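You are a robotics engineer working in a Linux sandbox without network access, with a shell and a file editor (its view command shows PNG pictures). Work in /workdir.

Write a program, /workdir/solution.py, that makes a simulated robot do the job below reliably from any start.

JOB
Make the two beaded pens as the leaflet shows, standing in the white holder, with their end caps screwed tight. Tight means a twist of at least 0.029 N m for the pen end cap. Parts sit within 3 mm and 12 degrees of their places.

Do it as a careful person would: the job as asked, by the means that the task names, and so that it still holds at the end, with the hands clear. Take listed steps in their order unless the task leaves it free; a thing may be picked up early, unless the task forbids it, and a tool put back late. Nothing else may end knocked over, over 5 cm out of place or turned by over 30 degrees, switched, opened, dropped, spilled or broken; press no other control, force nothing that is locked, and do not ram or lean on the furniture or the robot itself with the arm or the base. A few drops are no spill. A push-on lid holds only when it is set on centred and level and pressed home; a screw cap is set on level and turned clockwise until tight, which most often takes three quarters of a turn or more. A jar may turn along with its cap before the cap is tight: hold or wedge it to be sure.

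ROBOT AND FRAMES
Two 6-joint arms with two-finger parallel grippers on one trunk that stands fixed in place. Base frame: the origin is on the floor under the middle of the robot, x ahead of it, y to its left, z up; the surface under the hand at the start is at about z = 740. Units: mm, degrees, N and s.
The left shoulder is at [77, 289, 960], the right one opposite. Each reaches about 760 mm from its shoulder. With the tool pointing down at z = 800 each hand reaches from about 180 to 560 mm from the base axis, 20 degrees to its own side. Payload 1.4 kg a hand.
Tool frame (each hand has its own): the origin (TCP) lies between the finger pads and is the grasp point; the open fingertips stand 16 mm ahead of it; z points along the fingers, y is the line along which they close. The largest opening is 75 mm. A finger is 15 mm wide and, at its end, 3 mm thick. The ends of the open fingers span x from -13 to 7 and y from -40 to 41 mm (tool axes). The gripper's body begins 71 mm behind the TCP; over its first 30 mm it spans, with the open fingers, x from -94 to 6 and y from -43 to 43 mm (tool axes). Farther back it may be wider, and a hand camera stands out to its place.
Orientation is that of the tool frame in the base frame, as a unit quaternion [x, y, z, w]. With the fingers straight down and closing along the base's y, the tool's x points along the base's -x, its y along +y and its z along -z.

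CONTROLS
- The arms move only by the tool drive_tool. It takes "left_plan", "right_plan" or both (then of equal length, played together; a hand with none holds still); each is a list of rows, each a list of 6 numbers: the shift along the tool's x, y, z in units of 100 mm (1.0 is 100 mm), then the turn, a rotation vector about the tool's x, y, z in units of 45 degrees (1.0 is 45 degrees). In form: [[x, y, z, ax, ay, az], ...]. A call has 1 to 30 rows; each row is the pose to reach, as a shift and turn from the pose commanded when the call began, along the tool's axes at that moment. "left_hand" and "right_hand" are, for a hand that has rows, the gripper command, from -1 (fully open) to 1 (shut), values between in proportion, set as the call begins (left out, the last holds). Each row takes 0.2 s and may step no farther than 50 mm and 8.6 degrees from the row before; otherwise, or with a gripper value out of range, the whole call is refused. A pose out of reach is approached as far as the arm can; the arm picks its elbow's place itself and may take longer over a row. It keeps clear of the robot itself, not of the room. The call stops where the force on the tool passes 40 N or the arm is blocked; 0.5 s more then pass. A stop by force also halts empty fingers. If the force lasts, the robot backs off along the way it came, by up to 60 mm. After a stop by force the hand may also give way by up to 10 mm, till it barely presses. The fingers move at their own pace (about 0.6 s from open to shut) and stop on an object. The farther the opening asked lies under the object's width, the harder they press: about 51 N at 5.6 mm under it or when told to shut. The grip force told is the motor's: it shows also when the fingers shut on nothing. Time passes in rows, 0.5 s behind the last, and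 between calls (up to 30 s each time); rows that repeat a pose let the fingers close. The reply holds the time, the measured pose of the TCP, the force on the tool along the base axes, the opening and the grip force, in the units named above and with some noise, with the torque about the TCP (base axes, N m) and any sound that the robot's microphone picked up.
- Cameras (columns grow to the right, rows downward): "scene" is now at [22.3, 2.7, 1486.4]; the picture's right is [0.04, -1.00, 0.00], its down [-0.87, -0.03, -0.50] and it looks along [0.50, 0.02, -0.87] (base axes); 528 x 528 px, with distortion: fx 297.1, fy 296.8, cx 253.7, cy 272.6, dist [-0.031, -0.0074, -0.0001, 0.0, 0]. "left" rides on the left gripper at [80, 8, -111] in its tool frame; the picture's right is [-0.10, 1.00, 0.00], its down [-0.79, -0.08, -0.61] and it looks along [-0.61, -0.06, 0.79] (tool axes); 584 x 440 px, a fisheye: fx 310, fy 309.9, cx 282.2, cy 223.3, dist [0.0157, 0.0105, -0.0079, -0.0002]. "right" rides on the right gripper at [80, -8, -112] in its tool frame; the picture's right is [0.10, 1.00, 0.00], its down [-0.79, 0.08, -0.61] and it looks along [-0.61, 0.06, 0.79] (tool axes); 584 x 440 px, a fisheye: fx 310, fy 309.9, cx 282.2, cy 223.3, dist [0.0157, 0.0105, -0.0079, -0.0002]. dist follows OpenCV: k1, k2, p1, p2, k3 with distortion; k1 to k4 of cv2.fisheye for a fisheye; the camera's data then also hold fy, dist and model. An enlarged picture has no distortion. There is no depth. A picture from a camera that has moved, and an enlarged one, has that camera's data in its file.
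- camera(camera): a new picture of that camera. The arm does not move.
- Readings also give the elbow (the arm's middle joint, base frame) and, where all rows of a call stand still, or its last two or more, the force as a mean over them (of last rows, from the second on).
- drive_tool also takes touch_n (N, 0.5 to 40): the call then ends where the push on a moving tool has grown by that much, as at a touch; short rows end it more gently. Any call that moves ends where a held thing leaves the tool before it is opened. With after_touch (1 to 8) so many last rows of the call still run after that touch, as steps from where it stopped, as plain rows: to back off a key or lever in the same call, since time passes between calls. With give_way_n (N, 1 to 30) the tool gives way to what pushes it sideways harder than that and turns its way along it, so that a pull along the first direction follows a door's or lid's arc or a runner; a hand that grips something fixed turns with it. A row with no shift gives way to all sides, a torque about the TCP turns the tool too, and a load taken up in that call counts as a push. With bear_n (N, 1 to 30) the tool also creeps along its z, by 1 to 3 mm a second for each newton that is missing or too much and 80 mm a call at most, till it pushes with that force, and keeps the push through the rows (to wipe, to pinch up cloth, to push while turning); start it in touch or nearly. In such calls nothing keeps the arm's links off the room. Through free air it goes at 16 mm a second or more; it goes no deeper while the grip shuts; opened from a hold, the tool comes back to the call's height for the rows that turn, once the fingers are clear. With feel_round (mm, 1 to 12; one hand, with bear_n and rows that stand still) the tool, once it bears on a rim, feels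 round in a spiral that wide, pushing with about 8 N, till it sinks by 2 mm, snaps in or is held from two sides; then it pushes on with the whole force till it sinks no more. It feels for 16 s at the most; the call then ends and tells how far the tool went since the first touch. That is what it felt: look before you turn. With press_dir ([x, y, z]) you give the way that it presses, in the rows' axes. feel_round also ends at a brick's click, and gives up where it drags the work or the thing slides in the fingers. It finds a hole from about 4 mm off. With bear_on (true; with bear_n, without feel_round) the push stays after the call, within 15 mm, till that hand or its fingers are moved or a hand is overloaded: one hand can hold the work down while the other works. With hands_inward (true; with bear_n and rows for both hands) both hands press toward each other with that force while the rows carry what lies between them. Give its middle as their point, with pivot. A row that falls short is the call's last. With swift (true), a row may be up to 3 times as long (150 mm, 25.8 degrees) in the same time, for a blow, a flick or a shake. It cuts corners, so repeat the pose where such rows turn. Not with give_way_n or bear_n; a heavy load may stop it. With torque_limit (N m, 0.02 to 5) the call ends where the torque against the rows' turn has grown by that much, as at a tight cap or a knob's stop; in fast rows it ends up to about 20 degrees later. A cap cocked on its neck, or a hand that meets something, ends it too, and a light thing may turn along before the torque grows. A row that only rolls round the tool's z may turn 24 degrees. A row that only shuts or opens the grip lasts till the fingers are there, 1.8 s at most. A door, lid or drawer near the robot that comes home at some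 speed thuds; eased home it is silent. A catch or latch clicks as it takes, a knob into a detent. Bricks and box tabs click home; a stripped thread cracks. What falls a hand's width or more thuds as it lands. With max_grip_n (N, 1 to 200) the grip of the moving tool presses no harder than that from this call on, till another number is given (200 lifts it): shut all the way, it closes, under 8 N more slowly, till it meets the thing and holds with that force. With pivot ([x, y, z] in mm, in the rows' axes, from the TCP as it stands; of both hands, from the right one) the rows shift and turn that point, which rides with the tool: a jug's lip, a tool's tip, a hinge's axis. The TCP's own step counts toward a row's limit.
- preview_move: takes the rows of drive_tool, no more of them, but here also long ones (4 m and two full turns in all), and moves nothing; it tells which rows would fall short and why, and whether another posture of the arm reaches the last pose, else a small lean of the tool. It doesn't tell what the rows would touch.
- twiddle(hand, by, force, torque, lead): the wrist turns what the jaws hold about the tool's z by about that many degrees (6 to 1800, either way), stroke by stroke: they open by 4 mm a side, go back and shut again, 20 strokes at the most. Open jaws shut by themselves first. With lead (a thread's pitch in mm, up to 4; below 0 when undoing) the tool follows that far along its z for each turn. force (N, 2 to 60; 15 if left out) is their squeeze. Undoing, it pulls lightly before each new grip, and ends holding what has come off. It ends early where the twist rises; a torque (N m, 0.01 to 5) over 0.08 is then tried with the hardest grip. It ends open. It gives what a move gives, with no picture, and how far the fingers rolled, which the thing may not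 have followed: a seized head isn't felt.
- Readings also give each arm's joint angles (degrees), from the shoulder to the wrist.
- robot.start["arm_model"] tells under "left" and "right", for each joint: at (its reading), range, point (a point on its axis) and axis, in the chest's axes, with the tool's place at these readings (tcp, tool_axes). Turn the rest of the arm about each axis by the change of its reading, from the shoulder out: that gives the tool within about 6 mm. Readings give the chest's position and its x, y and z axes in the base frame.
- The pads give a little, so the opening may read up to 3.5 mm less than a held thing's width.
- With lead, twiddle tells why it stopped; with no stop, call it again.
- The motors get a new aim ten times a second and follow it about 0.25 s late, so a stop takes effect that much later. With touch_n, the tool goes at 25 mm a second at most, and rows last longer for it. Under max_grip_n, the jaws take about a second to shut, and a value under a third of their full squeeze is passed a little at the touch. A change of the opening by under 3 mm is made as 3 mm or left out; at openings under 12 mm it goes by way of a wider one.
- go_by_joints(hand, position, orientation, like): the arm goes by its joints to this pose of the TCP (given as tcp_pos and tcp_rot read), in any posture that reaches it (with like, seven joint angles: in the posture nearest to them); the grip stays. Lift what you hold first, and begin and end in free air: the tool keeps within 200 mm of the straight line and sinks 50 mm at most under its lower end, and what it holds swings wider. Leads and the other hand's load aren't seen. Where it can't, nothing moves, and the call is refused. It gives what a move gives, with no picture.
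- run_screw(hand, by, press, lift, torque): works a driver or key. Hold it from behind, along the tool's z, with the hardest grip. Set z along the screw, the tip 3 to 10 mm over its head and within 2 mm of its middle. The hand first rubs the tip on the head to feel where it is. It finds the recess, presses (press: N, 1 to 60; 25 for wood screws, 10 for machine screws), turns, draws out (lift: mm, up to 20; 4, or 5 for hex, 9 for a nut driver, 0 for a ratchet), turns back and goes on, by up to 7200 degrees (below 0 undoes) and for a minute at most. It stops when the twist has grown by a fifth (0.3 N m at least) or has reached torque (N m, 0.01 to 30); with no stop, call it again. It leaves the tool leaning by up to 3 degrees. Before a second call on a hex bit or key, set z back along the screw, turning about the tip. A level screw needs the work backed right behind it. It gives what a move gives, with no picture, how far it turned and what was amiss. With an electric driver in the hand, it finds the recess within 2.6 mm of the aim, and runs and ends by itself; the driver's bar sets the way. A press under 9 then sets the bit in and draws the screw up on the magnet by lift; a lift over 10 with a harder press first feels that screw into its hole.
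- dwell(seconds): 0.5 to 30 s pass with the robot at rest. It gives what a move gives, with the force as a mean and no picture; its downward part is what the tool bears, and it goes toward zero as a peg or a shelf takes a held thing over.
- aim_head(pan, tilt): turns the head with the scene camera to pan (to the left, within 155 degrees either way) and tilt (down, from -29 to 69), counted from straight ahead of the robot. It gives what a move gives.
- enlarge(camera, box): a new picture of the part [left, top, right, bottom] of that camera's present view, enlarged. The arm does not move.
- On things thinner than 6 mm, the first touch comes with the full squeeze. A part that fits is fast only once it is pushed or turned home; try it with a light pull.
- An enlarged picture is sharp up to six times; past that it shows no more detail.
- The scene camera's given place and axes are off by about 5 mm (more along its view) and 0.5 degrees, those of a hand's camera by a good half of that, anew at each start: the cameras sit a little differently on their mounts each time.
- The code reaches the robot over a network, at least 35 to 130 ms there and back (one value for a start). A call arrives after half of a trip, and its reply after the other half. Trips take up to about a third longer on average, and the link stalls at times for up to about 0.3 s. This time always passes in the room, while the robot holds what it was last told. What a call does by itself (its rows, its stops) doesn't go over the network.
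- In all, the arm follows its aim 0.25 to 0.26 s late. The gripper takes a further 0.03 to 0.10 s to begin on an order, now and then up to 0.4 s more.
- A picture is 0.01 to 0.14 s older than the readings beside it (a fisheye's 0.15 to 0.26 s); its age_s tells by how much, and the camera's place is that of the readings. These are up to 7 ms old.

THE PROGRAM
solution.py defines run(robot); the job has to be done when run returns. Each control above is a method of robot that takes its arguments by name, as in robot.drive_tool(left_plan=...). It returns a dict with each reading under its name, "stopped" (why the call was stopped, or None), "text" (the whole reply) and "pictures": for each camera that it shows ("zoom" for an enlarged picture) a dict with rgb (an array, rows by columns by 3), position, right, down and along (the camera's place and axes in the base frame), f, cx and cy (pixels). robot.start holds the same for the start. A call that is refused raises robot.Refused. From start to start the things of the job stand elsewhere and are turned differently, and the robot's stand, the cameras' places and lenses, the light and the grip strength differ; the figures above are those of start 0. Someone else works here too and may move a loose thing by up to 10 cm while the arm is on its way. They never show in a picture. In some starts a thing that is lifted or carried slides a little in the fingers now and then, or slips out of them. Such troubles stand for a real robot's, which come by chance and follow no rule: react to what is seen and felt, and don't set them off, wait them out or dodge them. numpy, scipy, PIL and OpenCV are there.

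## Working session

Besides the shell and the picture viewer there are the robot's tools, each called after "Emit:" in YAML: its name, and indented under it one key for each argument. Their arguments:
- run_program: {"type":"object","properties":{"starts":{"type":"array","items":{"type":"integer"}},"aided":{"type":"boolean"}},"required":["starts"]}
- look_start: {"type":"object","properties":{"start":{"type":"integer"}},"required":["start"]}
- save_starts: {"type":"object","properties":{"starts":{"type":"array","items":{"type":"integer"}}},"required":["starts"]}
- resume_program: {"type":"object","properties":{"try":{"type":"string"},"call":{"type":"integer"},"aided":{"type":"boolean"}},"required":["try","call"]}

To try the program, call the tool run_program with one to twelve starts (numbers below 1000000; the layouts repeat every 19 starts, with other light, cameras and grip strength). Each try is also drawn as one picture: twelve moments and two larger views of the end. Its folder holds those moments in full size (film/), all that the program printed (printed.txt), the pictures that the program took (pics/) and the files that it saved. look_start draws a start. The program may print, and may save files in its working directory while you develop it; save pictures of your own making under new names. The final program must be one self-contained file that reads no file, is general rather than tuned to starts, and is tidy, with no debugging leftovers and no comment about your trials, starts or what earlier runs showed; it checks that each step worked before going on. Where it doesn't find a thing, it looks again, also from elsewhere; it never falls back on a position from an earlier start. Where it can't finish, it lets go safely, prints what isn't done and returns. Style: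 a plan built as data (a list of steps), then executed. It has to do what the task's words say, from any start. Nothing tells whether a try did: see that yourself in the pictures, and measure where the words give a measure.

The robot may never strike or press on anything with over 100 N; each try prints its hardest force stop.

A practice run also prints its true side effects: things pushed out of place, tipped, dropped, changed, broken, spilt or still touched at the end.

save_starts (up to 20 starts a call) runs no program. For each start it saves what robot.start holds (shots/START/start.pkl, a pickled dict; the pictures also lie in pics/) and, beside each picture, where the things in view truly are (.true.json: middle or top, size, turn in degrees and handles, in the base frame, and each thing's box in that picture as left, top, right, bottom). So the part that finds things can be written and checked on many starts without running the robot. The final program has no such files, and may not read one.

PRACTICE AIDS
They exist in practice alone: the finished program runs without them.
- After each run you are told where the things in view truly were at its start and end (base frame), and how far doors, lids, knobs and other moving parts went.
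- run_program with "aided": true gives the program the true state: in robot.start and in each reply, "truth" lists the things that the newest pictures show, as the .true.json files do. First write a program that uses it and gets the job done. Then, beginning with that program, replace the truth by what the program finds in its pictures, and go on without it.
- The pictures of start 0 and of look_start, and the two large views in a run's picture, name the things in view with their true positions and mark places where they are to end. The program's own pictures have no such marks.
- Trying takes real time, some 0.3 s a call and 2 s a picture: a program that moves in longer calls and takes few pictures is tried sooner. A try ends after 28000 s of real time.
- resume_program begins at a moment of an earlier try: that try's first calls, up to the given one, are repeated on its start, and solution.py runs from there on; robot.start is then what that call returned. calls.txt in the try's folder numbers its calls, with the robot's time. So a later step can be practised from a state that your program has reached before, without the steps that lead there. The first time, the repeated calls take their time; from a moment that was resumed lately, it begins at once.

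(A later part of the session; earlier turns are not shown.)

Emit:
run_program:
  starts: [0,1,2,3,4,5,6,7,8,9,18,40]
  aided: true

```text
start 0: the program ran to its end; ended at 184 s after 133 calls; force stops 0; side effects: none; picture: runs/024_start0/film.png
truly, at the start (base frame, mm): pen holder middle [479.0, 38.0, 760.0], turned 88.0 degrees; beadable pen middle [352.0, 37.0, 764.0], turned -94.0 degrees; faceted bead middle [363.0, -255.0, 769.0], turned -79.0 degrees; flower bead middle [464.0, 204.0, 774.0], turned -68.0 degrees; round bead middle [401.0, -136.0, 769.0], turned -79.0 degrees; beadable pen middle [395.0, 34.0, 764.0], turned -94.0 degrees; round bead middle [422.0, -244.0, 769.0], turned -79.0 degrees; star bead middle [342.0, -147.0, 774.0], turned -79.0 degrees; faceted bead middle [520.0, 226.0, 769.0], turned -68.0 degrees; round bead middle [423.0, 305.0, 769.0], turned -68.0 degrees; pen end cap middle [443.0, 254.0, 769.0], turned -68.0 degrees; pen end cap middle [412.0, -190.0, 769.0], turned -79.0 degrees; pen rest middle [374.0, 39.0, 752.0], turned -94.0 degrees; heart bead middle [353.0, -201.0, 774.0], turned -79.0 degrees; pin board middle [471.0, 265.0, 754.0], turned -68.0 degrees; pin board middle [382.0, -196.0, 754.0], turned -79.0 degrees
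truly, at the end (base frame, mm): pen holder middle [479.0, 38.0, 760.0], turned 88.0 degrees; beadable pen middle [587.0, 55.0, 746.0], turned 8.0 degrees; round bead middle [499.0, 277.0, 769.0], turned -67.0 degrees; faceted bead middle [363.0, -255.0, 769.0], turned -79.0 degrees; flower bead middle [475.0, 98.0, 792.0], turned -42.0 degrees; round bead middle [401.0, -136.0, 769.0], turned -79.0 degrees; beadable pen middle [396.0, 34.0, 764.0], turned -168.0 degrees; round bead middle [422.0, -244.0, 769.0], turned -79.0 degrees; star bead middle [342.0, -147.0, 774.0], turned -79.0 degrees; faceted bead middle [521.0, 227.0, 769.0], turned -68.0 degrees; round bead middle [447.0, 218.0, 763.0], turned -80.0 degrees; pen end cap middle [444.0, 254.0, 769.0], turned -67.0 degrees; pen end cap middle [412.0, -190.0, 769.0], turned -79.0 degrees; pen rest middle [375.0, 39.0, 752.0], turned -94.0 degrees; pin board middle [472.0, 266.0, 754.0], turned -67.0 degrees; cube bead middle [478.0, 328.0, 768.0], turned -67.0 degrees
DROP pink pen 24/28 [466.  81. 800.] [('beadable pen', [587.0, 55.0, 746.0], 90), ('round bead', [422.0, -244.0, 769.0], 0), ('pen end cap', [412.0, -190.0, 769.0], 0)]
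DROP green round 3/10 [432. 256. 809.] [('round bead', [422.0, -244.0, 769.0], 0), ('round bead', [446.0, 217.0, 763.0], 0), ('pen end cap', [412.0, -190.0, 769.0], 0)]
DROP orange faceted 1/9 [519. 219. 787.] [('cube bead', [478.0, 328.0, 768.0], 0)]
DROP yellow flower 5/7 [474.  95. 885.] [('flower bead', [475.0, 98.0, 792.0], 0), ('heart bead', [353.0, -201.0, 774.0], 0), ('pin board', [382.0, -196.0, 754.0], 0)]

start 1: the program ran to its end; ended at 43 s after 35 calls; force stops 0; side effects: bead pen teal is still touched; picture: runs/024_start1/film.png
truly, at the start (base frame, mm): pen holder middle [485.0, 76.0, 760.0], turned -110.0 degrees; beadable pen middle [335.0, 71.0, 764.0], turned -96.0 degrees; round bead middle [470.0, 308.0, 769.0], turned -87.0 degrees; faceted bead middle [372.0, -216.0, 769.0], turned -69.0 degrees; flower bead middle [413.0, 251.0, 774.0], turned -87.0 degrees; round bead middle [389.0, -92.0, 769.0], turned -69.0 degrees; beadable pen middle [379.0, 67.0, 764.0], turned -96.0 degrees; round bead middle [428.0, -194.0, 769.0], turned -69.0 degrees; star bead middle [333.0, -113.0, 774.0], turned -69.0 degrees; faceted bead middle [473.0, 253.0, 769.0], turned -87.0 degrees; round bead middle [407.0, 360.0, 769.0], turned -87.0 degrees; pen end cap middle [410.0, 305.0, 769.0], turned -87.0 degrees; pen end cap middle [408.0, -143.0, 769.0], turned -69.0 degrees; heart bead middle [352.0, -164.0, 774.0], turned -69.0 degrees; pin board middle [380.0, -154.0, 754.0], turned -69.0 degrees; pen rest middle [357.0, 72.0, 752.0], turned -96.0 degrees
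truly, at the end (base frame, mm): pen holder middle [485.0, 76.0, 760.0], turned -110.0 degrees; beadable pen middle [335.0, 71.0, 764.0], turned -44.0 degrees; faceted bead middle [372.0, -216.0, 769.0], turned -69.0 degrees; round bead middle [389.0, -92.0, 769.0], turned -69.0 degrees; beadable pen middle [379.0, 68.0, 856.0], turned 128.0 degrees; round bead middle [428.0, -194.0, 769.0], turned -69.0 degrees; star bead middle [333.0, -113.0, 774.0], turned -69.0 degrees; pen end cap middle [408.0, -143.0, 769.0], turned -69.0 degrees; pen rest middle [357.0, 72.0, 752.0], turned -96.0 degrees; heart bead middle [352.0, -164.0, 774.0], turned -69.0 degrees; pin board middle [380.0, -154.0, 754.0], turned -69.0 degrees; pin board middle [440.0, 307.0, 754.0], turned -87.0 degrees; pen leaflet middle [715.0, 240.0, 873.0], turned -88.0 degrees; capsule leaflet middle [691.0, -220.0, 873.0], turned 90.0 degrees; short divider middle [390.0, -670.0, 764.0], turned -90.0 degrees
DROP teal pen 25/29 [398. 138. 861.] le "solution.py", line 775, in play
    self.reply = self.robot.drive_tool(**{hand + "_plan": np.array(rows).tolist()}, **options)
                 ~~~~~~~~~~~~~~~~~~~~~^^^^^^^^^^^^^^^^^^^^^^^^^^^^^^^^^^^^^^^^^^^^^^^^^^^^^^^^
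  File "solution.py", line 1459, in call
    r = getattr(s.r, name)(**kw); STATE['n'] += 1; s.keep(name, kw, r); return r
           ~~~~~~~~~~~~^^
Refused: row 1 steps farther than a row can; nothing moved

start 2: the program ran to its end; ended at 176 s after 123 calls; force stops 0; side effects: none; picture: runs/024_start2/film.png
truly, at the start (base frame, mm): pen holder middle [488.0, 78.0, 760.0], turned 78.0 degrees; beadable pen middle [344.0, 128.0, 764.0], turned -83.0 degrees; round bead middle [537.0, 310.0, 769.0], turned -69.0 degrees; faceted bead middle [376.0, -201.0, 769.0], turned -120.0 degrees; flower bead middle [500.0, 238.0, 774.0], turned -69.0 degrees; round bead middle [483.0, -136.0, 769.0], turned -120.0 degrees; beadable pen middle [387.0, 133.0, 764.0], turned -83.0 degrees; round bead middle [428.0, -231.0, 769.0], turned -120.0 degrees; star bead middle [431.0, -106.0, 774.0], turned -120.0 degrees; faceted bead middle [557.0, 258.0, 769.0], turned -69.0 degrees; round bead middle [462.0, 340.0, 769.0], turned -69.0 degrees; pen end cap middle [481.0, 289.0, 769.0], turned -69.0 degrees; pen end cap middle [455.0, -183.0, 769.0], turned -120.0 degrees; short divider middle [390.0, -620.0, 764.0], turned -90.0 degrees; long divider middle [430.0, -620.0, 764.0], turned -90.0 degrees; short divider middle [470.0, -620.0, 764.0], turned -90.0 degrees
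truly, at the end (base frame, mm): pen holder middle [488.0, 78.0, 760.0], turned 78.0 degrees; beadable pen middle [344.0, 128.0, 764.0], turned -9.0 degrees; round bead middle [537.0, 310.0, 769.0], turned -70.0 degrees; faceted bead middle [375.0, -201.0, 769.0], turned -120.0 degrees; flower bead middle [500.0, 238.0, 774.0], turned -70.0 degrees; round bead middle [482.0, -136.0, 769.0], turned -120.0 degrees; beadable pen middle [605.0, 84.0, 746.0], turned -121.0 degrees; round bead middle [427.0, -231.0, 769.0], turned -120.0 degrees; star bead middle [431.0, -106.0, 774.0], turned -120.0 degrees; faceted bead middle [556.0, 258.0, 769.0], turned -70.0 degrees; round bead middle [466.0, 294.0, 763.0], turned -76.0 degrees; pen end cap middle [431.0, 124.0, 746.0], turned -4.0 degrees; pen end cap middle [498.0, 118.0, 783.0], turned -82.0 degrees; pen rest middle [366.0, 134.0, 752.0], turned -83.0 degrees; pin board middle [509.0, 299.0, 754.0], turned -70.0 degrees; cube bead middle [518.0, 361.0, 768.0], turned -70.0 degrees
DROP teal pen 23/27 [489. 119. 801.] [('beadable pen', [605.0, 84.0, 746.0], 90), ('pen end cap', [455.0, -183.0, 769.0], 0)]
DROP green round 3/10 [468. 291. 808.] [('round bead', [428.0, -231.0, 769.0], 0), ('round bead', [467.0, 294.0, 763.0], 0), ('cube bead', [518.0, 361.0, 768.0], 0)]
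DROP right cap 12/12 [499. 109. 916.] [('pen end cap', [498.0, 118.0, 783.0], 54), ('cube bead', [518.0, 361.0, 768.0], 0), ('pin board', [509.0, 299.0, 754.0], 0)]
DROP left cap 4/8 [488. 200. 844.] [('pen end cap', [431.0, 124.0, 746.0], 90), ('heart bead', [403.0, -153.0, 774.0], 0)]

start 3: the program ran to its end; ended at 170 s after 136 calls; force stops 0; side effects: none; picture: runs/024_start3/film.png
truly, at the start (base frame, mm): pen holder middle [518.0, 49.0, 760.0], turned -111.0 degrees; beadable pen middle [347.0, 62.0, 764.0], turned -99.0 degrees; round bead middle [438.0, 278.0, 769.0], turned -77.0 degrees; faceted bead middle [359.0, -258.0, 769.0], turned -80.0 degrees; flower bead middle [392.0, 212.0, 774.0], turned -77.0 degrees; round bead middle [398.0, -139.0, 769.0], turned -80.0 degrees; beadable pen middle [391.0, 55.0, 764.0], turned -99.0 degrees; round bead middle [418.0, -247.0, 769.0], turned -80.0 degrees; star bead middle [339.0, -150.0, 774.0], turned -80.0 degrees; faceted bead middle [450.0, 225.0, 769.0], turned -77.0 degrees; round bead middle [367.0, 318.0, 769.0], turned -77.0 degrees; pen end cap middle [379.0, 265.0, 769.0], turned -77.0 degrees; pen end cap middle [408.0, -193.0, 769.0], turned -80.0 degrees; heart bead middle [349.0, -204.0, 774.0], turned -80.0 degrees; pen rest middle [370.0, 62.0, 752.0], turned -99.0 degrees; pin board middle [378.0, -198.0, 754.0], turned -80.0 degrees
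truly, at the end (base frame, mm): pen holder middle [518.0, 49.0, 760.0], turned -111.0 degrees; beadable pen middle [502.0, 189.0, 746.0], turned -35.0 degrees; round bead middle [438.0, 278.0, 769.0], turned -77.0 degrees; faceted bead middle [359.0, -258.0, 769.0], turned -80.0 degrees; flower bead middle [392.0, 212.0, 774.0], turned -77.0 degrees; round bead middle [398.0, -139.0, 769.0], turned -80.0 degrees; beadable pen middle [391.0, 55.0, 764.0], turned -56.0 degrees; round bead middle [431.0, -203.0, 763.0], turned -76.0 degrees; star bead middle [504.0, 52.0, 792.0], turned -124.0 degrees; faceted bead middle [450.0, 225.0, 769.0], turned -77.0 degrees; pen end cap middle [457.0, -147.0, 746.0], turned -73.0 degrees; pen rest middle [370.0, 62.0, 752.0], turned -99.0 degrees; pin board middle [409.0, 271.0, 754.0], turned -77.0 degrees; pen leaflet middle [715.0, 224.0, 873.0], turned -95.0 degrees; pin board middle [378.0, -198.0, 754.0], turned -80.0 degrees; heart bead middle [349.0, -204.0, 774.0], turned -80.0 degrees
DROP pink pen 22/30 [458. 122. 791.] [('beadable pen', [502.0, 189.0, 746.0], 90), ('round bead', [398.0, -139.0, 769.0], 0), ('round bead', [418.0, -247.0, 769.0], 0), ('pen end cap', [408.0, -193.0, 769.0], 0)]
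DROP purple round 3/13 [ 437. -200.  801.] [('faceted bead', [359.0, -258.0, 769.0], 0), ('round bead', [398.0, -139.0, 769.0], 0), ('round bead', [431.0, -203.0, 763.0], 0), ('star bead', [339.0, -150.0, 774.0], 0), ('pen end cap', [408.0, -193.0, 769.0], 0), ('heart bead', [349.0, -204.0, 774.0], 0)]
DROP right cap 3/12 [ 434. -147.  808.] [('pen end cap', [457.0, -147.0, 746.0], 90), ('pin board', [409.0, 271.0, 754.0], 0)]
DROP blue star 9/12 [509.  58. 898.] [('star bead', [504.0, 52.0, 792.0], 0), ('cube bead', [425.0, 332.0, 768.0], 0), ('pin board', [409.0, 271.0, 754.0], 0)]

start 4: the program ran to its end; ended at 186 s after 135 calls; force stops 0; side effects: none; picture: runs/024_start4/film.png
truly, at the start (base frame, mm): pen holder middle [544.0, -31.0, 760.0], turned 109.0 degrees; beadable pen middle [362.0, -42.0, 764.0], turned -86.0 degrees; round bead middle [522.0, 186.0, 769.0], turned -95.0 degrees; faceted bead middle [534.0, -331.0, 769.0], turned -84.0 degrees; flower bead middle [458.0, 137.0, 774.0], turned -95.0 degrees; round bead middle [582.0, -215.0, 769.0], turned -84.0 degrees; beadable pen middle [406.0, -39.0, 764.0], turned -86.0 degrees; round bead middle [594.0, -325.0, 769.0], turned -84.0 degrees; star bead middle [522.0, -222.0, 774.0], turned -84.0 degrees; faceted bead middle [517.0, 131.0, 769.0], turned -95.0 degrees; round bead middle [467.0, 246.0, 769.0], turned -95.0 degrees; pen end cap middle [462.0, 191.0, 769.0], turned -95.0 degrees; pen end cap middle [588.0, -270.0, 769.0], turned -84.0 degrees; cube bead middle [526.0, 241.0, 768.0], turned -95.0 degrees; short divider middle [440.0, -720.0, 764.0], turned -90.0 degrees; pin board middle [492.0, 189.0, 754.0], turned -95.0 degrees
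truly, at the end (base frame, mm): pen holder middle [544.0, -31.0, 760.0], turned 109.0 degrees; beadable pen middle [361.0, -42.0, 764.0], turned -124.0 degrees; round bead middle [499.0, 164.0, 763.0], turned 156.0 degrees; faceted bead middle [534.0, -331.0, 769.0], turned -84.0 degrees; flower bead middle [457.0, 137.0, 774.0], turned -95.0 degrees; round bead middle [582.0, -215.0, 769.0], turned -84.0 degrees; beadable pen middle [465.0, -48.0, 750.0], turned -135.0 degrees; round bead middle [594.0, -325.0, 769.0], turned -84.0 degrees; star bead middle [522.0, -222.0, 774.0], turned -84.0 degrees; faceted bead middle [515.0, -13.0, 787.0], turned 26.0 degrees; round bead middle [466.0, 246.0, 769.0], turned -95.0 degrees; pen end cap middle [490.0, 114.0, 763.0], turned -81.0 degrees; pen end cap middle [588.0, -270.0, 769.0], turned -84.0 degrees; pin board middle [491.0, 188.0, 754.0], turned -95.0 degrees; cube bead middle [526.0, 241.0, 768.0], turned -95.0 degrees; pen rest middle [383.0, -38.0, 752.0], turned -86.0 degrees
DROP teal pen 18/36 [381.   8. 781.] [('beadable pen', [465.0, -48.0, 750.0], 96), ('cube bead', [526.0, 241.0, 768.0], 0)]
DROP white round 1/8 [511. 183. 788.] [('round bead', [500.0, 165.0, 763.0], 90), ('round bead', [466.0, 246.0, 769.0], 0), ('cube bead', [526.0, 241.0, 768.0], 0)]
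DROP orange faceted 7/7 [522.  10. 916.] [('faceted bead', [534.0, -331.0, 769.0], 0), ('round bead', [594.0, -325.0, 769.0], 0), ('faceted bead', [515.0, -13.0, 787.0], 180), ('pen end cap', [588.0, -270.0, 769.0], 0), ('heart bead', [528.0, -277.0, 774.0], 0)]
DROP left cap 4/9 [480. 119. 842.] [('pen end cap', [490.0, 114.0, 763.0], 0), ('cube bead', [526.0, 241.0, 768.0], 0), ('pin board', [491.0, 188.0, 754.0], 0)]

start 5: the program ran to its end; ended at 180 s after 129 calls; force stops 0; side effects: none; picture: runs/024_start5/film.png
truly, at the start (base frame, mm): pen holder middle [509.0, 40.0, 760.0], turned 113.0 degrees; beadable pen middle [356.0, -1.0, 764.0], turned -101.0 degrees; round bead middle [534.0, 322.0, 769.0], turned -91.0 degrees; faceted bead middle [455.0, -262.0, 769.0], turned -89.0 degrees; flower bead middle [473.0, 268.0, 774.0], turned -91.0 degrees; round bead middle [512.0, -150.0, 769.0], turned -89.0 degrees; beadable pen middle [399.0, -9.0, 764.0], turned -101.0 degrees; round bead middle [515.0, -260.0, 769.0], turned -89.0 degrees; star bead middle [452.0, -152.0, 774.0], turned -89.0 degrees; faceted bead middle [533.0, 267.0, 769.0], turned -91.0 degrees; round bead middle [475.0, 378.0, 769.0], turned -91.0 degrees; pen end cap middle [474.0, 323.0, 769.0], turned -91.0 degrees; pen end cap middle [513.0, -205.0, 769.0], turned -89.0 degrees; heart bead middle [453.0, -207.0, 774.0], turned -89.0 degrees; pen rest middle [378.0, -2.0, 752.0], turned -101.0 degrees; pin board middle [483.0, -206.0, 754.0], turned -89.0 degrees
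truly, at the end (base frame, mm): pen holder middle [509.0, 40.0, 760.0], turned 113.0 degrees; beadable pen middle [356.0, -1.0, 764.0], turned -40.0 degrees; round bead middle [534.0, 322.0, 769.0], turned -91.0 degrees; faceted bead middle [454.0, -262.0, 769.0], turned -89.0 degrees; flower bead middle [473.0, 268.0, 774.0], turned -91.0 degrees; round bead middle [512.0, -150.0, 769.0], turned -90.0 degrees; beadable pen middle [541.0, 23.0, 786.0], turned -133.0 degrees; round bead middle [515.0, -241.0, 763.0], turned 174.0 degrees; star bead middle [452.0, -152.0, 774.0], turned -89.0 degrees; faceted bead middle [533.0, 267.0, 769.0], turned -91.0 degrees; round bead middle [475.0, 378.0, 769.0], turned -91.0 degrees; pen end cap middle [472.0, 298.0, 763.0], turned -95.0 degrees; pen end cap middle [491.0, -195.0, 762.0], turned -21.0 degrees; heart bead middle [453.0, -207.0, 774.0], turned -89.0 degrees; pin board middle [483.0, -206.0, 754.0], turned -89.0 degrees; capsule leaflet middle [691.0, -220.0, 873.0], turned 90.0 degrees
DROP teal pen 24/28 [483.  85. 799.] [('round bead', [534.0, 322.0, 769.0], 0), ('faceted bead', [455.0, -262.0, 769.0], 0), ('beadable pen', [541.0, 23.0, 786.0], 90), ('cube bead', [535.0, 377.0, 768.0], 0)]
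DROP purple round 3/13 [ 515. -211.  799.] [('faceted bead', [455.0, -262.0, 769.0], 0), ('round bead', [515.0, -241.0, 763.0], 64), ('heart bead', [453.0, -207.0, 774.0], 0)]
DROP left cap 3/12 [468. 309. 800.] [('round bead', [512.0, -150.0, 769.0], 0), ('pen end cap', [472.0, 298.0, 763.0], 0), ('cube bead', [535.0, 377.0, 768.0], 0), ('pin board', [504.0, 322.0, 754.0], 0)]
DROP right cap 3/11 [ 511. -150.  804.] [('pen end cap', [491.0, -195.0, 762.0], 90), ('cube bead', [535.0, 377.0, 768.0], 0), ('pin board', [504.0, 322.0, 754.0], 0)]

start 6: the program ran to its end; ended at 136 s after 96 calls; force stops 0; side effects: none; picture: runs/024_start6/film.png
truly, at the start (base frame, mm): pen holder middle [517.0, 18.0, 760.0], turned 133.0 degrees; beadable pen middle [322.0, 70.0, 764.0], turned -150.0 degrees; round bead middle [639.0, 161.0, 769.0], turned -144.0 degrees; faceted bead middle [317.0, -117.0, 769.0], turned -138.0 degrees; flower bead middle [560.0, 177.0, 774.0], turned -144.0 degrees; round bead middle [439.0, -89.0, 769.0], turned -138.0 degrees; beadable pen middle [344.0, 32.0, 764.0], turned -150.0 degrees; round bead middle [357.0, -162.0, 769.0], turned -138.0 degrees; star bead middle [399.0, -44.0, 774.0], turned -138.0 degrees; faceted bead middle [595.0, 128.0, 769.0], turned -144.0 degrees; pen end cap middle [604.0, 209.0, 769.0], turned -144.0 degrees; pen end cap middle [398.0, -126.0, 769.0], turned -138.0 degrees; heart bead middle [358.0, -81.0, 774.0], turned -138.0 degrees; pin board middle [378.0, -103.0, 754.0], turned -138.0 degrees; pen rest middle [336.0, 52.0, 752.0], turned -150.0 degrees; capsule leaflet middle [404.0, -361.0, 873.0], turned 45.0 degrees
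truly, at the end (base frame, mm): pen holder middle [517.0, 18.0, 760.0], turned 133.0 degrees; beadable pen middle [324.0, 71.0, 764.0], turned -60.0 degrees; round bead middle [639.0, 161.0, 769.0], turned -144.0 degrees; faceted bead middle [317.0, -117.0, 769.0], turned -139.0 degrees; flower bead middle [560.0, 177.0, 774.0], turned -144.0 degrees; round bead middle [439.0, -89.0, 769.0], turned -139.0 degrees; beadable pen middle [344.0, 32.0, 764.0], turned -152.0 degrees; round bead middle [420.0, -58.0, 763.0], turned -123.0 degrees; star bead middle [399.0, -44.0, 774.0], turned -139.0 degrees; faceted bead middle [595.0, 128.0, 769.0], turned -144.0 degrees; round bead middle [648.0, 242.0, 769.0], turned -144.0 degrees; pen end cap middle [604.0, 209.0, 769.0], turned -144.0 degrees; pen end cap middle [436.0, -50.0, 763.0], turned -131.0 degrees; heart bead middle [358.0, -81.0, 774.0], turned -139.0 degrees; pin board middle [378.0, -103.0, 754.0], turned -139.0 degrees; pen rest middle [335.0, 53.0, 752.0], turned -150.0 degrees
pink pen the fingers don't come round the pink pen
DROP purple round 5/10 [418. -60. 850.] [('flower bead', [560.0, 177.0, 774.0], 0), ('round bead', [420.0, -58.0, 763.0], 0), ('pen end cap', [604.0, 209.0, 769.0], 0)]
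DROP right cap 4/9 [432. -56. 840.] [('round bead', [439.0, -89.0, 769.0], 0), ('pen end cap', [436.0, -50.0, 763.0], 0), ('heart bead', [358.0, -81.0, 774.0], 0), ('pin board', [378.0, -103.0, 754.0], 0)]

start 7: the program ran to its end; ended at 144 s after 102 calls; force stops 0; side effects: none; picture: runs/024_start7/film.png
truly, at the start (base frame, mm): pen holder middle [564.0, 39.0, 760.0], turned -75.0 degrees; beadable pen middle [384.0, 36.0, 764.0], turned -73.0 degrees; round bead middle [580.0, 326.0, 769.0], turned -68.0 degrees; faceted bead middle [450.0, -205.0, 769.0], turned -112.0 degrees; flower bead middle [544.0, 253.0, 774.0], turned -68.0 degrees; round bead middle [546.0, -125.0, 769.0], turned -112.0 degrees; beadable pen middle [426.0, 49.0, 764.0], turned -73.0 degrees; round bead middle [505.0, -227.0, 769.0], turned -112.0 degrees; star bead middle [490.0, -103.0, 774.0], turned -112.0 degrees; faceted bead middle [600.0, 275.0, 769.0], turned -68.0 degrees; round bead middle [504.0, 355.0, 769.0], turned -68.0 degrees; pen end cap middle [524.0, 304.0, 769.0], turned -68.0 degrees; pen end cap middle [526.0, -176.0, 769.0], turned -112.0 degrees; heart bead middle [470.0, -154.0, 774.0], turned -112.0 degrees; pin board middle [498.0, -165.0, 754.0], turned -112.0 degrees; pen rest middle [404.0, 45.0, 752.0], turned -73.0 degrees
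truly, at the end (base frame, mm): pen holder middle [564.0, 39.0, 760.0], turned -75.0 degrees; beadable pen middle [451.0, -18.0, 759.0], turned 79.0 degrees; round bead middle [545.0, 169.0, 747.0], turned -119.0 degrees; faceted bead middle [374.0, -188.0, 747.0], turned 167.0 degrees; flower bead middle [544.0, 253.0, 774.0], turned -68.0 degrees; round bead middle [546.0, -125.0, 769.0], turned -112.0 degrees; beadable pen middle [425.0, 47.0, 764.0], turned 107.0 degrees; round bead middle [505.0, -227.0, 769.0], turned -112.0 degrees; star bead middle [490.0, -103.0, 774.0], turned -112.0 degrees; faceted bead middle [600.0, 275.0, 769.0], turned -68.0 degrees; round bead middle [504.0, 355.0, 769.0], turned -68.0 degrees; pen end cap middle [524.0, 304.0, 769.0], turned -68.0 degrees; pen end cap middle [525.0, -176.0, 769.0], turned -112.0 degrees; heart bead middle [470.0, -154.0, 774.0], turned -112.0 degrees; pin board middle [497.0, -165.0, 754.0], turned -112.0 degrees; pen rest middle [403.0, 45.0, 752.0], turned -73.0 degrees
DROP pink pen 32/36 [495.  48. 801.] [('beadable pen', [451.0, -18.0, 759.0], 78), ('faceted bead', [450.0, -205.0, 769.0], 0), ('round bead', [505.0, -227.0, 769.0], 0)]
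DROP white round 8/11 [549. 127. 898.] [('round bead', [545.0, 169.0, 747.0], 64), ('faceted bead', [450.0, -205.0, 769.0], 0), ('round bead', [505.0, -227.0, 769.0], 0), ('round bead', [504.0, 355.0, 769.0], 0), ('cube bead', [560.0, 377.0, 768.0], 0)]
DROP beige faceted 2/14 [ 442. -190.  792.] [('faceted bead', [369.0, -106.0, 747.0], 180), ('round bead', [505.0, -227.0, 769.0], 0)]

start 8: the program ran to its end; ended at 165 s after 125 calls; force stops 0; side effects: none; picture: runs/024_start8/film.png
truly, at the start (base frame, mm): pen holder middle [551.0, -87.0, 760.0], turned -8.0 degrees; beadable pen middle [385.0, 13.0, 764.0], turned -79.0 degrees; round bead middle [487.0, 233.0, 769.0], turned -100.0 degrees; faceted bead middle [459.0, -286.0, 769.0], turned -89.0 degrees; flower bead middle [419.0, 190.0, 774.0], turned -100.0 degrees; round bead middle [517.0, -175.0, 769.0], turned -89.0 degrees; beadable pen middle [428.0, 22.0, 764.0], turned -79.0 degrees; round bead middle [519.0, -285.0, 769.0], turned -89.0 degrees; star bead middle [457.0, -176.0, 774.0], turned -89.0 degrees; faceted bead middle [478.0, 179.0, 769.0], turned -100.0 degrees; round bead middle [437.0, 298.0, 769.0], turned -100.0 degrees; pen end cap middle [428.0, 243.0, 769.0], turned -100.0 degrees; pen end cap middle [518.0, -230.0, 769.0], turned -89.0 degrees; cube bead middle [496.0, 288.0, 768.0], turned -100.0 degrees; pin board middle [457.0, 238.0, 754.0], turned -100.0 degrees; short divider middle [440.0, -720.0, 764.0], turned -90.0 degrees
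truly, at the end (base frame, mm): pen holder middle [551.0, -87.0, 760.0], turned -8.0 degrees; beadable pen middle [309.0, 61.0, 743.0], turned 58.0 degrees; round bead middle [487.0, 234.0, 769.0], turned -100.0 degrees; faceted bead middle [459.0, -286.0, 769.0], turned -89.0 degrees; flower bead middle [419.0, 190.0, 774.0], turned -100.0 degrees; round bead middle [517.0, -175.0, 769.0], turned -89.0 degrees; beadable pen middle [428.0, 21.0, 764.0], turned -92.0 degrees; round bead middle [519.0, -285.0, 769.0], turned -89.0 degrees; star bead middle [457.0, -176.0, 774.0], turned -89.0 degrees; faceted bead middle [478.0, 179.0, 769.0], turned -100.0 degrees; round bead middle [448.0, 238.0, 763.0], turned -109.0 degrees; pen end cap middle [465.0, 93.0, 747.0], turned -119.0 degrees; pen end cap middle [513.0, -254.0, 762.0], turned 169.0 degrees; pen rest middle [406.0, 20.0, 752.0], turned -79.0 degrees; pin board middle [457.0, 239.0, 754.0], turned -100.0 degrees; cube bead middle [496.0, 288.0, 768.0], turned -100.0 degrees
DROP pink pen 10/35 [361.  77. 867.] [('beadable pen', [309.0, 61.0, 743.0], 105), ('cube bead', [496.0, 288.0, 768.0], 0)]
DROP green round 4/15 [441. 242. 803.] [('round bead', [517.0, -175.0, 769.0], 0), ('round bead', [519.0, -285.0, 769.0], 0), ('round bead', [448.0, 238.0, 763.0], 0), ('pen end cap', [518.0, -230.0, 769.0], 0)]
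DROP right cap 1/7 [ 517. -222.  790.] [('pen end cap', [497.0, -211.0, 762.0], 90), ('cube bead', [496.0, 288.0, 768.0], 0), ('pin board', [457.0, 239.0, 754.0], 0)]
DROP left cap 7/15 [459. 106. 847.] [('pen end cap', [465.0, 93.0, 747.0], 0), ('cube bead', [496.0, 288.0, 768.0], 0), ('pin board', [457.0, 239.0, 754.0], 0)]

start 9: the program ran to its end; ended at 175 s after 129 calls; force stops 0; side effects: none; picture: runs/024_start9/film.png
truly, at the start (base frame, mm): pen holder middle [505.0, 85.0, 760.0], turned -8.0 degrees; beadable pen middle [325.0, 37.0, 764.0], turned -77.0 degrees; round bead middle [442.0, 273.0, 769.0], turned -79.0 degrees; faceted bead middle [434.0, -245.0, 769.0], turned -106.0 degrees; flower bead middle [394.0, 208.0, 774.0], turned -79.0 degrees; round bead middle [521.0, -155.0, 769.0], turned -106.0 degrees; beadable pen middle [368.0, 47.0, 764.0], turned -77.0 degrees; round bead middle [492.0, -261.0, 769.0], turned -106.0 degrees; star bead middle [464.0, -139.0, 774.0], turned -106.0 degrees; faceted bead middle [453.0, 219.0, 769.0], turned -79.0 degrees; round bead middle [373.0, 315.0, 769.0], turned -79.0 degrees; pen end cap middle [383.0, 261.0, 769.0], turned -79.0 degrees; pen end cap middle [507.0, -208.0, 769.0], turned -106.0 degrees; pen rest middle [346.0, 45.0, 752.0], turned -77.0 degrees; heart bead middle [449.0, -192.0, 774.0], turned -106.0 degrees; pin board middle [413.0, 267.0, 754.0], turned -79.0 degrees
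truly, at the end (base frame, mm): pen holder middle [505.0, 85.0, 760.0], turned -8.0 degrees; beadable pen middle [325.0, 37.0, 764.0], turned -1.0 degrees; round bead middle [413.0, 114.0, 747.0], turned -17.0 degrees; faceted bead middle [434.0, -245.0, 769.0], turned -106.0 degrees; flower bead middle [394.0, 208.0, 774.0], turned -79.0 degrees; round bead middle [521.0, -155.0, 769.0], turned -106.0 degrees; beadable pen middle [370.0, 134.0, 746.0], turned -146.0 degrees; round bead middle [492.0, -261.0, 769.0], turned -106.0 degrees; star bead middle [464.0, -139.0, 774.0], turned -106.0 degrees; faceted bead middle [453.0, 219.0, 769.0], turned -79.0 degrees; round bead middle [417.0, 204.0, 763.0], turned -98.0 degrees; pen end cap middle [383.0, 261.0, 769.0], turned -79.0 degrees; pen end cap middle [471.0, 47.0, 747.0], turned -70.0 degrees; pen rest middle [346.0, 45.0, 752.0], turned -76.0 degrees; pin board middle [413.0, 267.0, 754.0], turned -79.0 degrees; cube bead middle [431.0, 327.0, 768.0], turned -79.0 degrees
DROP teal pen 20/27 [425. 103. 794.] [('faceted bead', [434.0, -245.0, 769.0], 0), ('beadable pen', [370.0, 134.0, 746.0], 90)]
DROP green round 5/10 [409. 206. 852.] [('round bead', [417.0, 204.0, 763.0], 0), ('cube bead', [431.0, 327.0, 768.0], 0), ('pin board', [413.0, 267.0, 754.0], 0)]
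DROP right cap 9/12 [466.  46. 900.] [('pen end cap', [471.0, 47.0, 747.0], 0), ('heart bead', [449.0, -192.0, 774.0], 0)]
DROP white round 6/9 [451. 138. 882.] [('round bead', [413.0, 114.0, 747.0], 90), ('pen end cap', [383.0, 261.0, 769.0], 0), ('cube bead', [431.0, 327.0, 768.0], 0)]

start 18: the program ran to its end; ended at 166 s after 126 calls; force stops 0; side effects: none; picture: runs/024_start18/film.png
truly, at the start (base frame, mm): pen holder middle [547.0, 96.0, 760.0], turned -102.0 degrees; beadable pen middle [377.0, 101.0, 764.0], turned -89.0 degrees; round bead middle [543.0, 328.0, 769.0], turned -69.0 degrees; faceted bead middle [457.0, -214.0, 769.0], turned -86.0 degrees; flower bead middle [506.0, 256.0, 774.0], turned -69.0 degrees; round bead middle [510.0, -100.0, 769.0], turned -86.0 degrees; beadable pen middle [421.0, 102.0, 764.0], turned -89.0 degrees; round bead middle [517.0, -209.0, 769.0], turned -86.0 degrees; star bead middle [450.0, -104.0, 774.0], turned -86.0 degrees; faceted bead middle [562.0, 277.0, 769.0], turned -69.0 degrees; round bead middle [467.0, 358.0, 769.0], turned -69.0 degrees; pen end cap middle [487.0, 307.0, 769.0], turned -69.0 degrees; pen end cap middle [513.0, -155.0, 769.0], turned -86.0 degrees; short divider middle [440.0, -670.0, 764.0], turned -90.0 degrees; cube bead middle [523.0, 379.0, 768.0], turned -69.0 degrees; long divider middle [480.0, -670.0, 764.0], turned -90.0 degrees
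truly, at the end (base frame, mm): pen holder middle [547.0, 96.0, 760.0], turned -102.0 degrees; beadable pen middle [379.0, 170.0, 758.0], turned -88.0 degrees; round bead middle [552.0, 185.0, 747.0], turned -89.0 degrees; faceted bead middle [457.0, -214.0, 769.0], turned -86.0 degrees; flower bead middle [506.0, 256.0, 774.0], turned -69.0 degrees; round bead middle [508.0, -79.0, 763.0], turned 66.0 degrees; beadable pen middle [421.0, 102.0, 764.0], turned -115.0 degrees; round bead middle [517.0, -209.0, 769.0], turned -86.0 degrees; star bead middle [450.0, -104.0, 774.0], turned -86.0 degrees; faceted bead middle [562.0, 277.0, 769.0], turned -69.0 degrees; round bead middle [467.0, 358.0, 769.0], turned -69.0 degrees; pen end cap middle [495.0, 287.0, 763.0], turned -72.0 degrees; pen end cap middle [513.0, -155.0, 769.0], turned -86.0 degrees; pin board middle [514.0, 317.0, 754.0], turned -69.0 degrees; pen rest middle [399.0, 105.0, 752.0], turned -89.0 degrees; pen leaflet middle [748.0, 286.0, 873.0], turned -92.0 degrees
DROP pink pen 9/30 [373. 192. 825.] [('beadable pen', [379.0, 170.0, 758.0], 79), ('round bead', [517.0, -209.0, 769.0], 0), ('pen end cap', [513.0, -155.0, 769.0], 0)]
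DROP pink round 5/10 [526.  14. 851.] [('round bead', [508.0, -79.0, 763.0], 180), ('heart bead', [453.0, -159.0, 774.0], 0)]
DROP left cap 2/9 [489. 289. 799.] [('pen end cap', [495.0, 287.0, 763.0], 0), ('cube bead', [523.0, 379.0, 768.0], 0), ('pin board', [514.0, 317.0, 754.0], 0)]
DROP white round 6/9 [547. 187. 882.] [('round bead', [552.0, 185.0, 747.0], 0), ('faceted bead', [457.0, -214.0, 769.0], 0), ('heart bead', [453.0, -159.0, 774.0], 0)]

start 40: the program ran to its end; ended at 175 s after 135 calls; force stops 0; side effects: none; picture: runs/024_start40/film.png
truly, at the start (base frame, mm): pen holder middle [488.0, 78.0, 760.0], turned 78.0 degrees; beadable pen middle [344.0, 128.0, 764.0], turned -83.0 degrees; round bead middle [537.0, 310.0, 769.0], turned -69.0 degrees; faceted bead middle [376.0, -201.0, 769.0], turned -120.0 degrees; flower bead middle [500.0, 238.0, 774.0], turned -69.0 degrees; round bead middle [483.0, -136.0, 769.0], turned -120.0 degrees; beadable pen middle [387.0, 133.0, 764.0], turned -83.0 degrees; round bead middle [428.0, -231.0, 769.0], turned -120.0 degrees; star bead middle [431.0, -106.0, 774.0], turned -120.0 degrees; faceted bead middle [557.0, 258.0, 769.0], turned -69.0 degrees; round bead middle [462.0, 340.0, 769.0], turned -69.0 degrees; pen end cap middle [481.0, 289.0, 769.0], turned -69.0 degrees; pen end cap middle [455.0, -183.0, 769.0], turned -120.0 degrees; heart bead middle [403.0, -153.0, 774.0], turned -120.0 degrees; pen rest middle [365.0, 134.0, 752.0], turned -83.0 degrees; pin board middle [429.0, -168.0, 754.0], turned -120.0 degrees
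truly, at the end (base frame, mm): pen holder middle [488.0, 78.0, 760.0], turned 78.0 degrees; beadable pen middle [344.0, 128.0, 764.0], turned -89.0 degrees; round bead middle [537.0, 310.0, 769.0], turned -70.0 degrees; faceted bead middle [376.0, -201.0, 769.0], turned -120.0 degrees; flower bead middle [500.0, 238.0, 774.0], turned -69.0 degrees; round bead middle [483.0, -136.0, 769.0], turned -120.0 degrees; beadable pen middle [395.0, 156.0, 761.0], turned 23.0 degrees; round bead middle [428.0, -231.0, 769.0], turned -120.0 degrees; star bead middle [431.0, -106.0, 774.0], turned -120.0 degrees; faceted bead middle [520.0, 182.0, 747.0], turned -87.0 degrees; round bead middle [432.0, 308.0, 747.0], turned -162.0 degrees; pen end cap middle [481.0, 289.0, 769.0], turned -69.0 degrees; pen end cap middle [498.0, 117.0, 783.0], turned -92.0 degrees; pen rest middle [365.0, 134.0, 752.0], turned -83.0 degrees; pin board middle [509.0, 300.0, 754.0], turned -70.0 degrees; cube bead middle [518.0, 361.0, 768.0], turned -69.0 degrees
DROP teal pen 8/28 [377. 206. 819.] [('beadable pen', [395.0, 156.0, 761.0], 98), ('pen end cap', [455.0, -183.0, 769.0], 0)]
DROP green round 1/10 [460. 334. 786.] [('round bead', [432.0, 308.0, 747.0], 90), ('heart bead', [403.0, -153.0, 774.0], 0)]
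DROP orange faceted 4/8 [524. 183. 846.] [('round bead', [428.0, -231.0, 769.0], 0), ('faceted bead', [520.0, 182.0, 747.0], 0), ('pen end cap', [455.0, -183.0, 769.0], 0)]
DROP right cap 12/12 [497. 111. 918.] [('pen end cap', [498.0, 117.0, 783.0], 44), ('cube bead', [518.0, 361.0, 768.0], 0), ('pin board', [509.0, 300.0, 754.0], 0)]
```

```bash
cd /workdir; grep -v "^ *$" runs/024_start1/log.txt | sed -n '28,62p' | cut -c1-330; echo; sed -n '30,75p' runs/024_start6/log.txt | cut -c1-200
```

```text
 17   24.6 play left 9  at [442.7  90.1 883.7] err [0.87 1.19 1.54] 0.6 F [-0.9, -0.1, -1.0] w 75.0 0.0  
 18   24.6    fit left left OK 0.78 [-0.06  0.06  0.05  0.05 -0.02  0.08]
 18   24.6    fit left holder OK 0.99 [12.56 -4.72 -0.78  2.1  -0.88  0.32]
 19   26.5 play left 5  at [343.5  73.2 884.9] err [ 3.63 -0.47 -2.35] 0.2 F [1.2, -0.4, 0.1] w 75.0 0.1  
 20   26.5    fit left left OK 0.85 [-0.03  0.03 -0.06  0.05 -0.05  0.03]
 20   26.5    fit left rest OK 0.64 [-6.04  3.55 -0.34  0.1   0.24 -0.42]
 20   26.5 CHECKPOINT surveyed
 21   26.5 == take_pen teal pen
 21   26.5 == park right
 22   28.0 play left 1 {'max_grip_n': 200, 'left_hand': 0.41} at [343.2  72.  885.2] err [ 2.44 -0.43 -1.65] 0.1 F [0.5, -0.3, 0.6] w 22.2 0.1  
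 23   31.8 play left 16  at [370.    5.9 812.6] err [ 0.62 -0.62  1.54] 0.7 F [-0.6, -0.1, 0.6] w 22.2 0.0  
 24   31.8    fit left left OK 0.71 [ 1.02  0.06 -0.01  0.12 -0.09  0.04]
 24   31.8    fit left rest OK 0.79 [-0.4   6.05 13.41 -0.77  1.38 -0.4 ]
 25   31.8    fit left teal pen OK 0.89 [ 0.98  0.93  0.1   0.06 -0.07 -0.08]
 26   33.8 play left 5  at [381.8  10.7 781.6] err [-0.65 -1.1   2.4 ] 0.3 F [-0.9, 0.6, 0.4] w 22.2 0.2  
 27   35.1 play left 4  at [383.1  11.6 776. ] err [-0.58 -2.35  2.9 ] 0.5 F [-1.1, 0.2, 0.4] w 22.2 0.1  
 28   36.1 play left 2  at [383.   13.9 773.3] err [-0.18 -1.31  0.94] 0.2 F [-0.1, -1.1, 0.4] w 22.2 0.1  
 29   37.0 play left 2  at [382.8  13.7 773.4] err [-0.06 -0.8  -0.98] 0.2 F [0.0, -0.3, -0.8] w 22.2 0.1  
 30   37.0    fit left teal pen OK 0.96 [ 0.77  1.58 -0.13 -0.06 -0.46 -0.09]
 30   37.0 == seize left teal pen
 31   39.4 play left 3 {'max_grip_n': 25, 'left_hand': 1.0} at [381.5  14.5 774.2] err [-0.46  0.3   0.02] 0.2 F [-1.6, 0.1, 0.0] w 1.4 26.0  
 32   41.1 play left 6  at [381.7  14.7 804.2] err [-0.34  0.33 -5.58] 0.3 F [-0.5, 0.3, -0.6] w 1.4 25.9  
 33   41.1    fit left teal pen OK 0.95 [-1.73  0.13 -0.18  0.06  0.86 -0.01]
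 33   41.1       held teal pen true-belief [-11.1   5.7  -3.6] tilt true 91 belief 91
 34   42.5 play left 25  at [383.   15.5 867.8] err [-102.22  -94.94  -33.25] 102.7 F [0.3, 0.4, 0.0] w 1.4 26.4  left hand out of reach, approached as far as the arm can: row 3 (row 3: joint 4 at its end (1 is at the shoulder); short by 19.0 mm and 0.0 degrees)
 34   42.5 DROP teal pen 25 29 [398.24 138.16 861.34]
 34   42.5 Traceback (most recent call last):
  File "solution.py", line 1522, in run
    try: main(Recorder(robot))
         ~~~~^^^^^^^^^^^^^^^^^
  File "solution.py", line 1559, in main
    m.play(hand,(poses[k:k+2] or poses[-1:]),max_grip_n=200,**{hand+'_hand':1-2*(w+8)/75})
    ~~~~~~^^^^^^^^^^^^^^^^^^^^^^^^^^^^^^^^^^^^^^^^^^^^^^^^^^^^^^^^^^^^^^^^^^^^^^^^^^^^^^^^
  File "solution.py", line 1489, in play
    ok = _play(s, hand, poses, **k); r = s.reply; e = untwist(inverse(poses[-1]) @ s.world.read_pose[hand])

 18   26.1    fit left holder OK 0.98 [-3.51 -2.82  1.66 -0.27 -0.33  0.18]
 19   28.4 play left 7  at [316.4  56.7 884.7] err [-0.49  0.8  -2.74] 0.3 F [-0.9, 1.0, -0.1] w 75.0 0.1  
 20   28.4    fit left left OK 0.84 [-0.05  0.02 -0.1  -0.03  0.   -0.03]
 20   28.4    fit left rest OK 0.59 [ 4.33 -1.27 -1.98  0.38 -0.92 -1.07]
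 20   28.4 CHECKPOINT surveyed
 21   28.4 == take_pen pink pen
 21   28.4 == park right
 22   30.3 play left 1 {'max_grip_n': 200, 'left_hand': 0.41} at [316.7  56.9 887.3] err [-0.64  1.06 -0.92] 0.3 F [0.3, -0.5, -0.2] w 21.4 0.1  
 24   36.8 play left 27  at [292.4  40.6 814. ] err [-0.48 -1.    2.12] 0.6 F [0.3, 0.0, 0.2] w 21.4 0.1  
 25   36.8    fit left left OK 0.66 [ 1.    0.13  0.14  0.03 -0.02  0.05]
 25   36.8    fit left rest OK 0.87 [ 2.24 -3.16  1.42 -0.96 -0.62  0.25]
 26   36.8    fit left pink pen OK 0.88 [-1.07  0.46 -0.06  0.06  0.33 -0.02]
 27   39.0 play left 6  at [291.   49.2 779.6] err [-1.71 -2.31  2.08] 0.4 F [0.8, 0.2, 0.5] w 21.4 0.1  
 28   40.3 play left 4  at [293.2  51.6 773.7] err [-1.75 -2.79  1.43] 0.4 F [-0.4, 0.0, 0.7] w 21.4 0.1  
 29   40.3    fit left pink pen OK 0.87 [-0.21 -1.85 -0.52 -0.03  0.23  0.05]
 30   41.4 play left 2  at [292.7  53.  772.7] err [-2.62 -1.96 -0.18] 0.2 F [0.4, -0.7, 0.0] w 21.4 0.0  
 31   42.4 play left 2  at [293.7  53.8 772.9] err [-2.18 -1.03 -1.54] 0.2 F [-0.2, -0.2, 0.0] w 21.4 0.1  
 32   43.3 play left 2  at [293.4  54.5 773.5] err [-2.33  0.13 -2.46] 0.3 F [0.4, -0.4, 0.0] w 21.4 0.1  
 33   43.3    fit left pink pen OK 0.89 [-0.24 -0.08  0.39  0.09  0.19  0.01]
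 34   44.4 play left 2  at [295.   51.3 776.4] err [-0.97 -0.75 -0.06] 0.2 F [0.1, 0.8, -0.2] w 21.4 0.1  
 35   45.6 play left 3  at [294.1  51.9 775.6] err [-0.01 -1.71  1.31] 0.3 F [-0.2, -0.5, -0.4] w 21.4 0.1  
 36   46.5 play left 2  at [292.8  53.7 773.8] err [-0.36 -0.92  0.9 ] 0.3 F [1.2, -0.2, 0.4] w 21.4 0.0  
 37   46.5    fit left pink pen OK 0.91 [-0.11  0.22  0.81  0.31  0.47  0.02]
 38   47.6 play left 2  at [292.8  53.7 774.2] err [-0.45  0.47  1.48] 0.4 F [-1.3, -0.8, 0.0] w 21.4 0.1  
 39   47.6    fit left pink pen OK 0.93 [-0.28  0.23  0.56  0.02 -0.09  0.01]
 40   48.7 play left 2  at [293.   52.1 773.3] err [-0.18  0.34  1.33] 0.3 F [-0.2, 0.1, 0.9] w 21.4 0.0  
 41   49.9 play left 2  at [292.9  52.  773.4] err [ 0.32 -0.81  1.13] 0.3 F [0.3, 0.1, -0.4] w 21.4 0.0  
 42   50.8 play left 2  at [292.   53.7 772.7] err [ 0.03 -0.16  0.13] 0.4 F [-0.6, -0.3, -0.4] w 21.4 0.1  
 43   50.8    fit left pink pen OK 0.91 [-0.17 -0.2  -0.14 -0.01  0.03  0.01]
 43   50.8 TROUBLE the fingers don't come round the pink pen
 44   50.8 == take_part purple round pink pen
 44   50.8 == park left
 46   61.0 play left 39  at [ 356.4  338.9 1069.5] err [-1.45 -1.61 -1.3 ] 0.3 F [-1.1, 0.4, -1.0] w 21.4 0.0  
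 47   62.2 play right 1 {'max_grip_n': 200, 'right_hand': 0.28} at [ 358.5 -337.  1069.1] err [-0.1  0.1  0. ] 0.2 F [1.0, -0.8, 0.0] w 26.7 0.0  
 48   65.6 play right 14  at [ 329.9 -172.1  820.8] err [-0.54  0.47  2.49] 0.5 F [-0.2, -0.5, 0.0] w 26.7 0.0  
 49   65.6    fit right right OK 0.76 [ 0.78 -0.11 -0.31 -0.06 -0.06 -0.06]
 49   65.6    fit right right board OK 0.90 [-0.26  0.45 -0.87 -0.22  0.21 -0.13]
 50   67.8 play right 7  at [ 344.6 -166.   780.6] err [-3.21  0.07 -0.67] 0.3 F [-2.1, -0.5, -0.1] w 26.7 0.0  
 51   69.0 play right 3  at [ 348.2 -165.7  778.9] err [-4.4  -0.2  -0.84] 0.3 F [-0.9, -0.6, 0.5] w 26.7 0.0  
 52   69.0    fit right purple round OK 0.94 [ 0.44  0.72  0.27 -0.02  0.01  0.24]
 52   69.0 == seize right purple round
 53   71.3 play right 3 {'max_grip_n': 15, 'right_hand': 1.0} at [ 350.2 -164.4  778.9] err [-2.2   0.6  -0.54] 0.2 F [-0.8, 0.2, 0.2] w 12.9 17.0  
 54   71.3    fit right purple round OK 0.94 [-0.03 -0.94  0.25  0.01 -0.03 -0.14]
 55   73.9 play right 10  at [ 347.  -166.2  801.3] err [-3.36 -0.69 -2.95] 0.5 F [0.7, 0.9, -0.8] w 12.9 17.0  
 56   73.9    fit right purple round OK 1.00 [-0.11  0.31  0.05 -0.03  0.12  0.  ]
 56   73.9       held purple round true-belief [ 3.1  1.6 -0.2] tilt true 1 belief 0
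```

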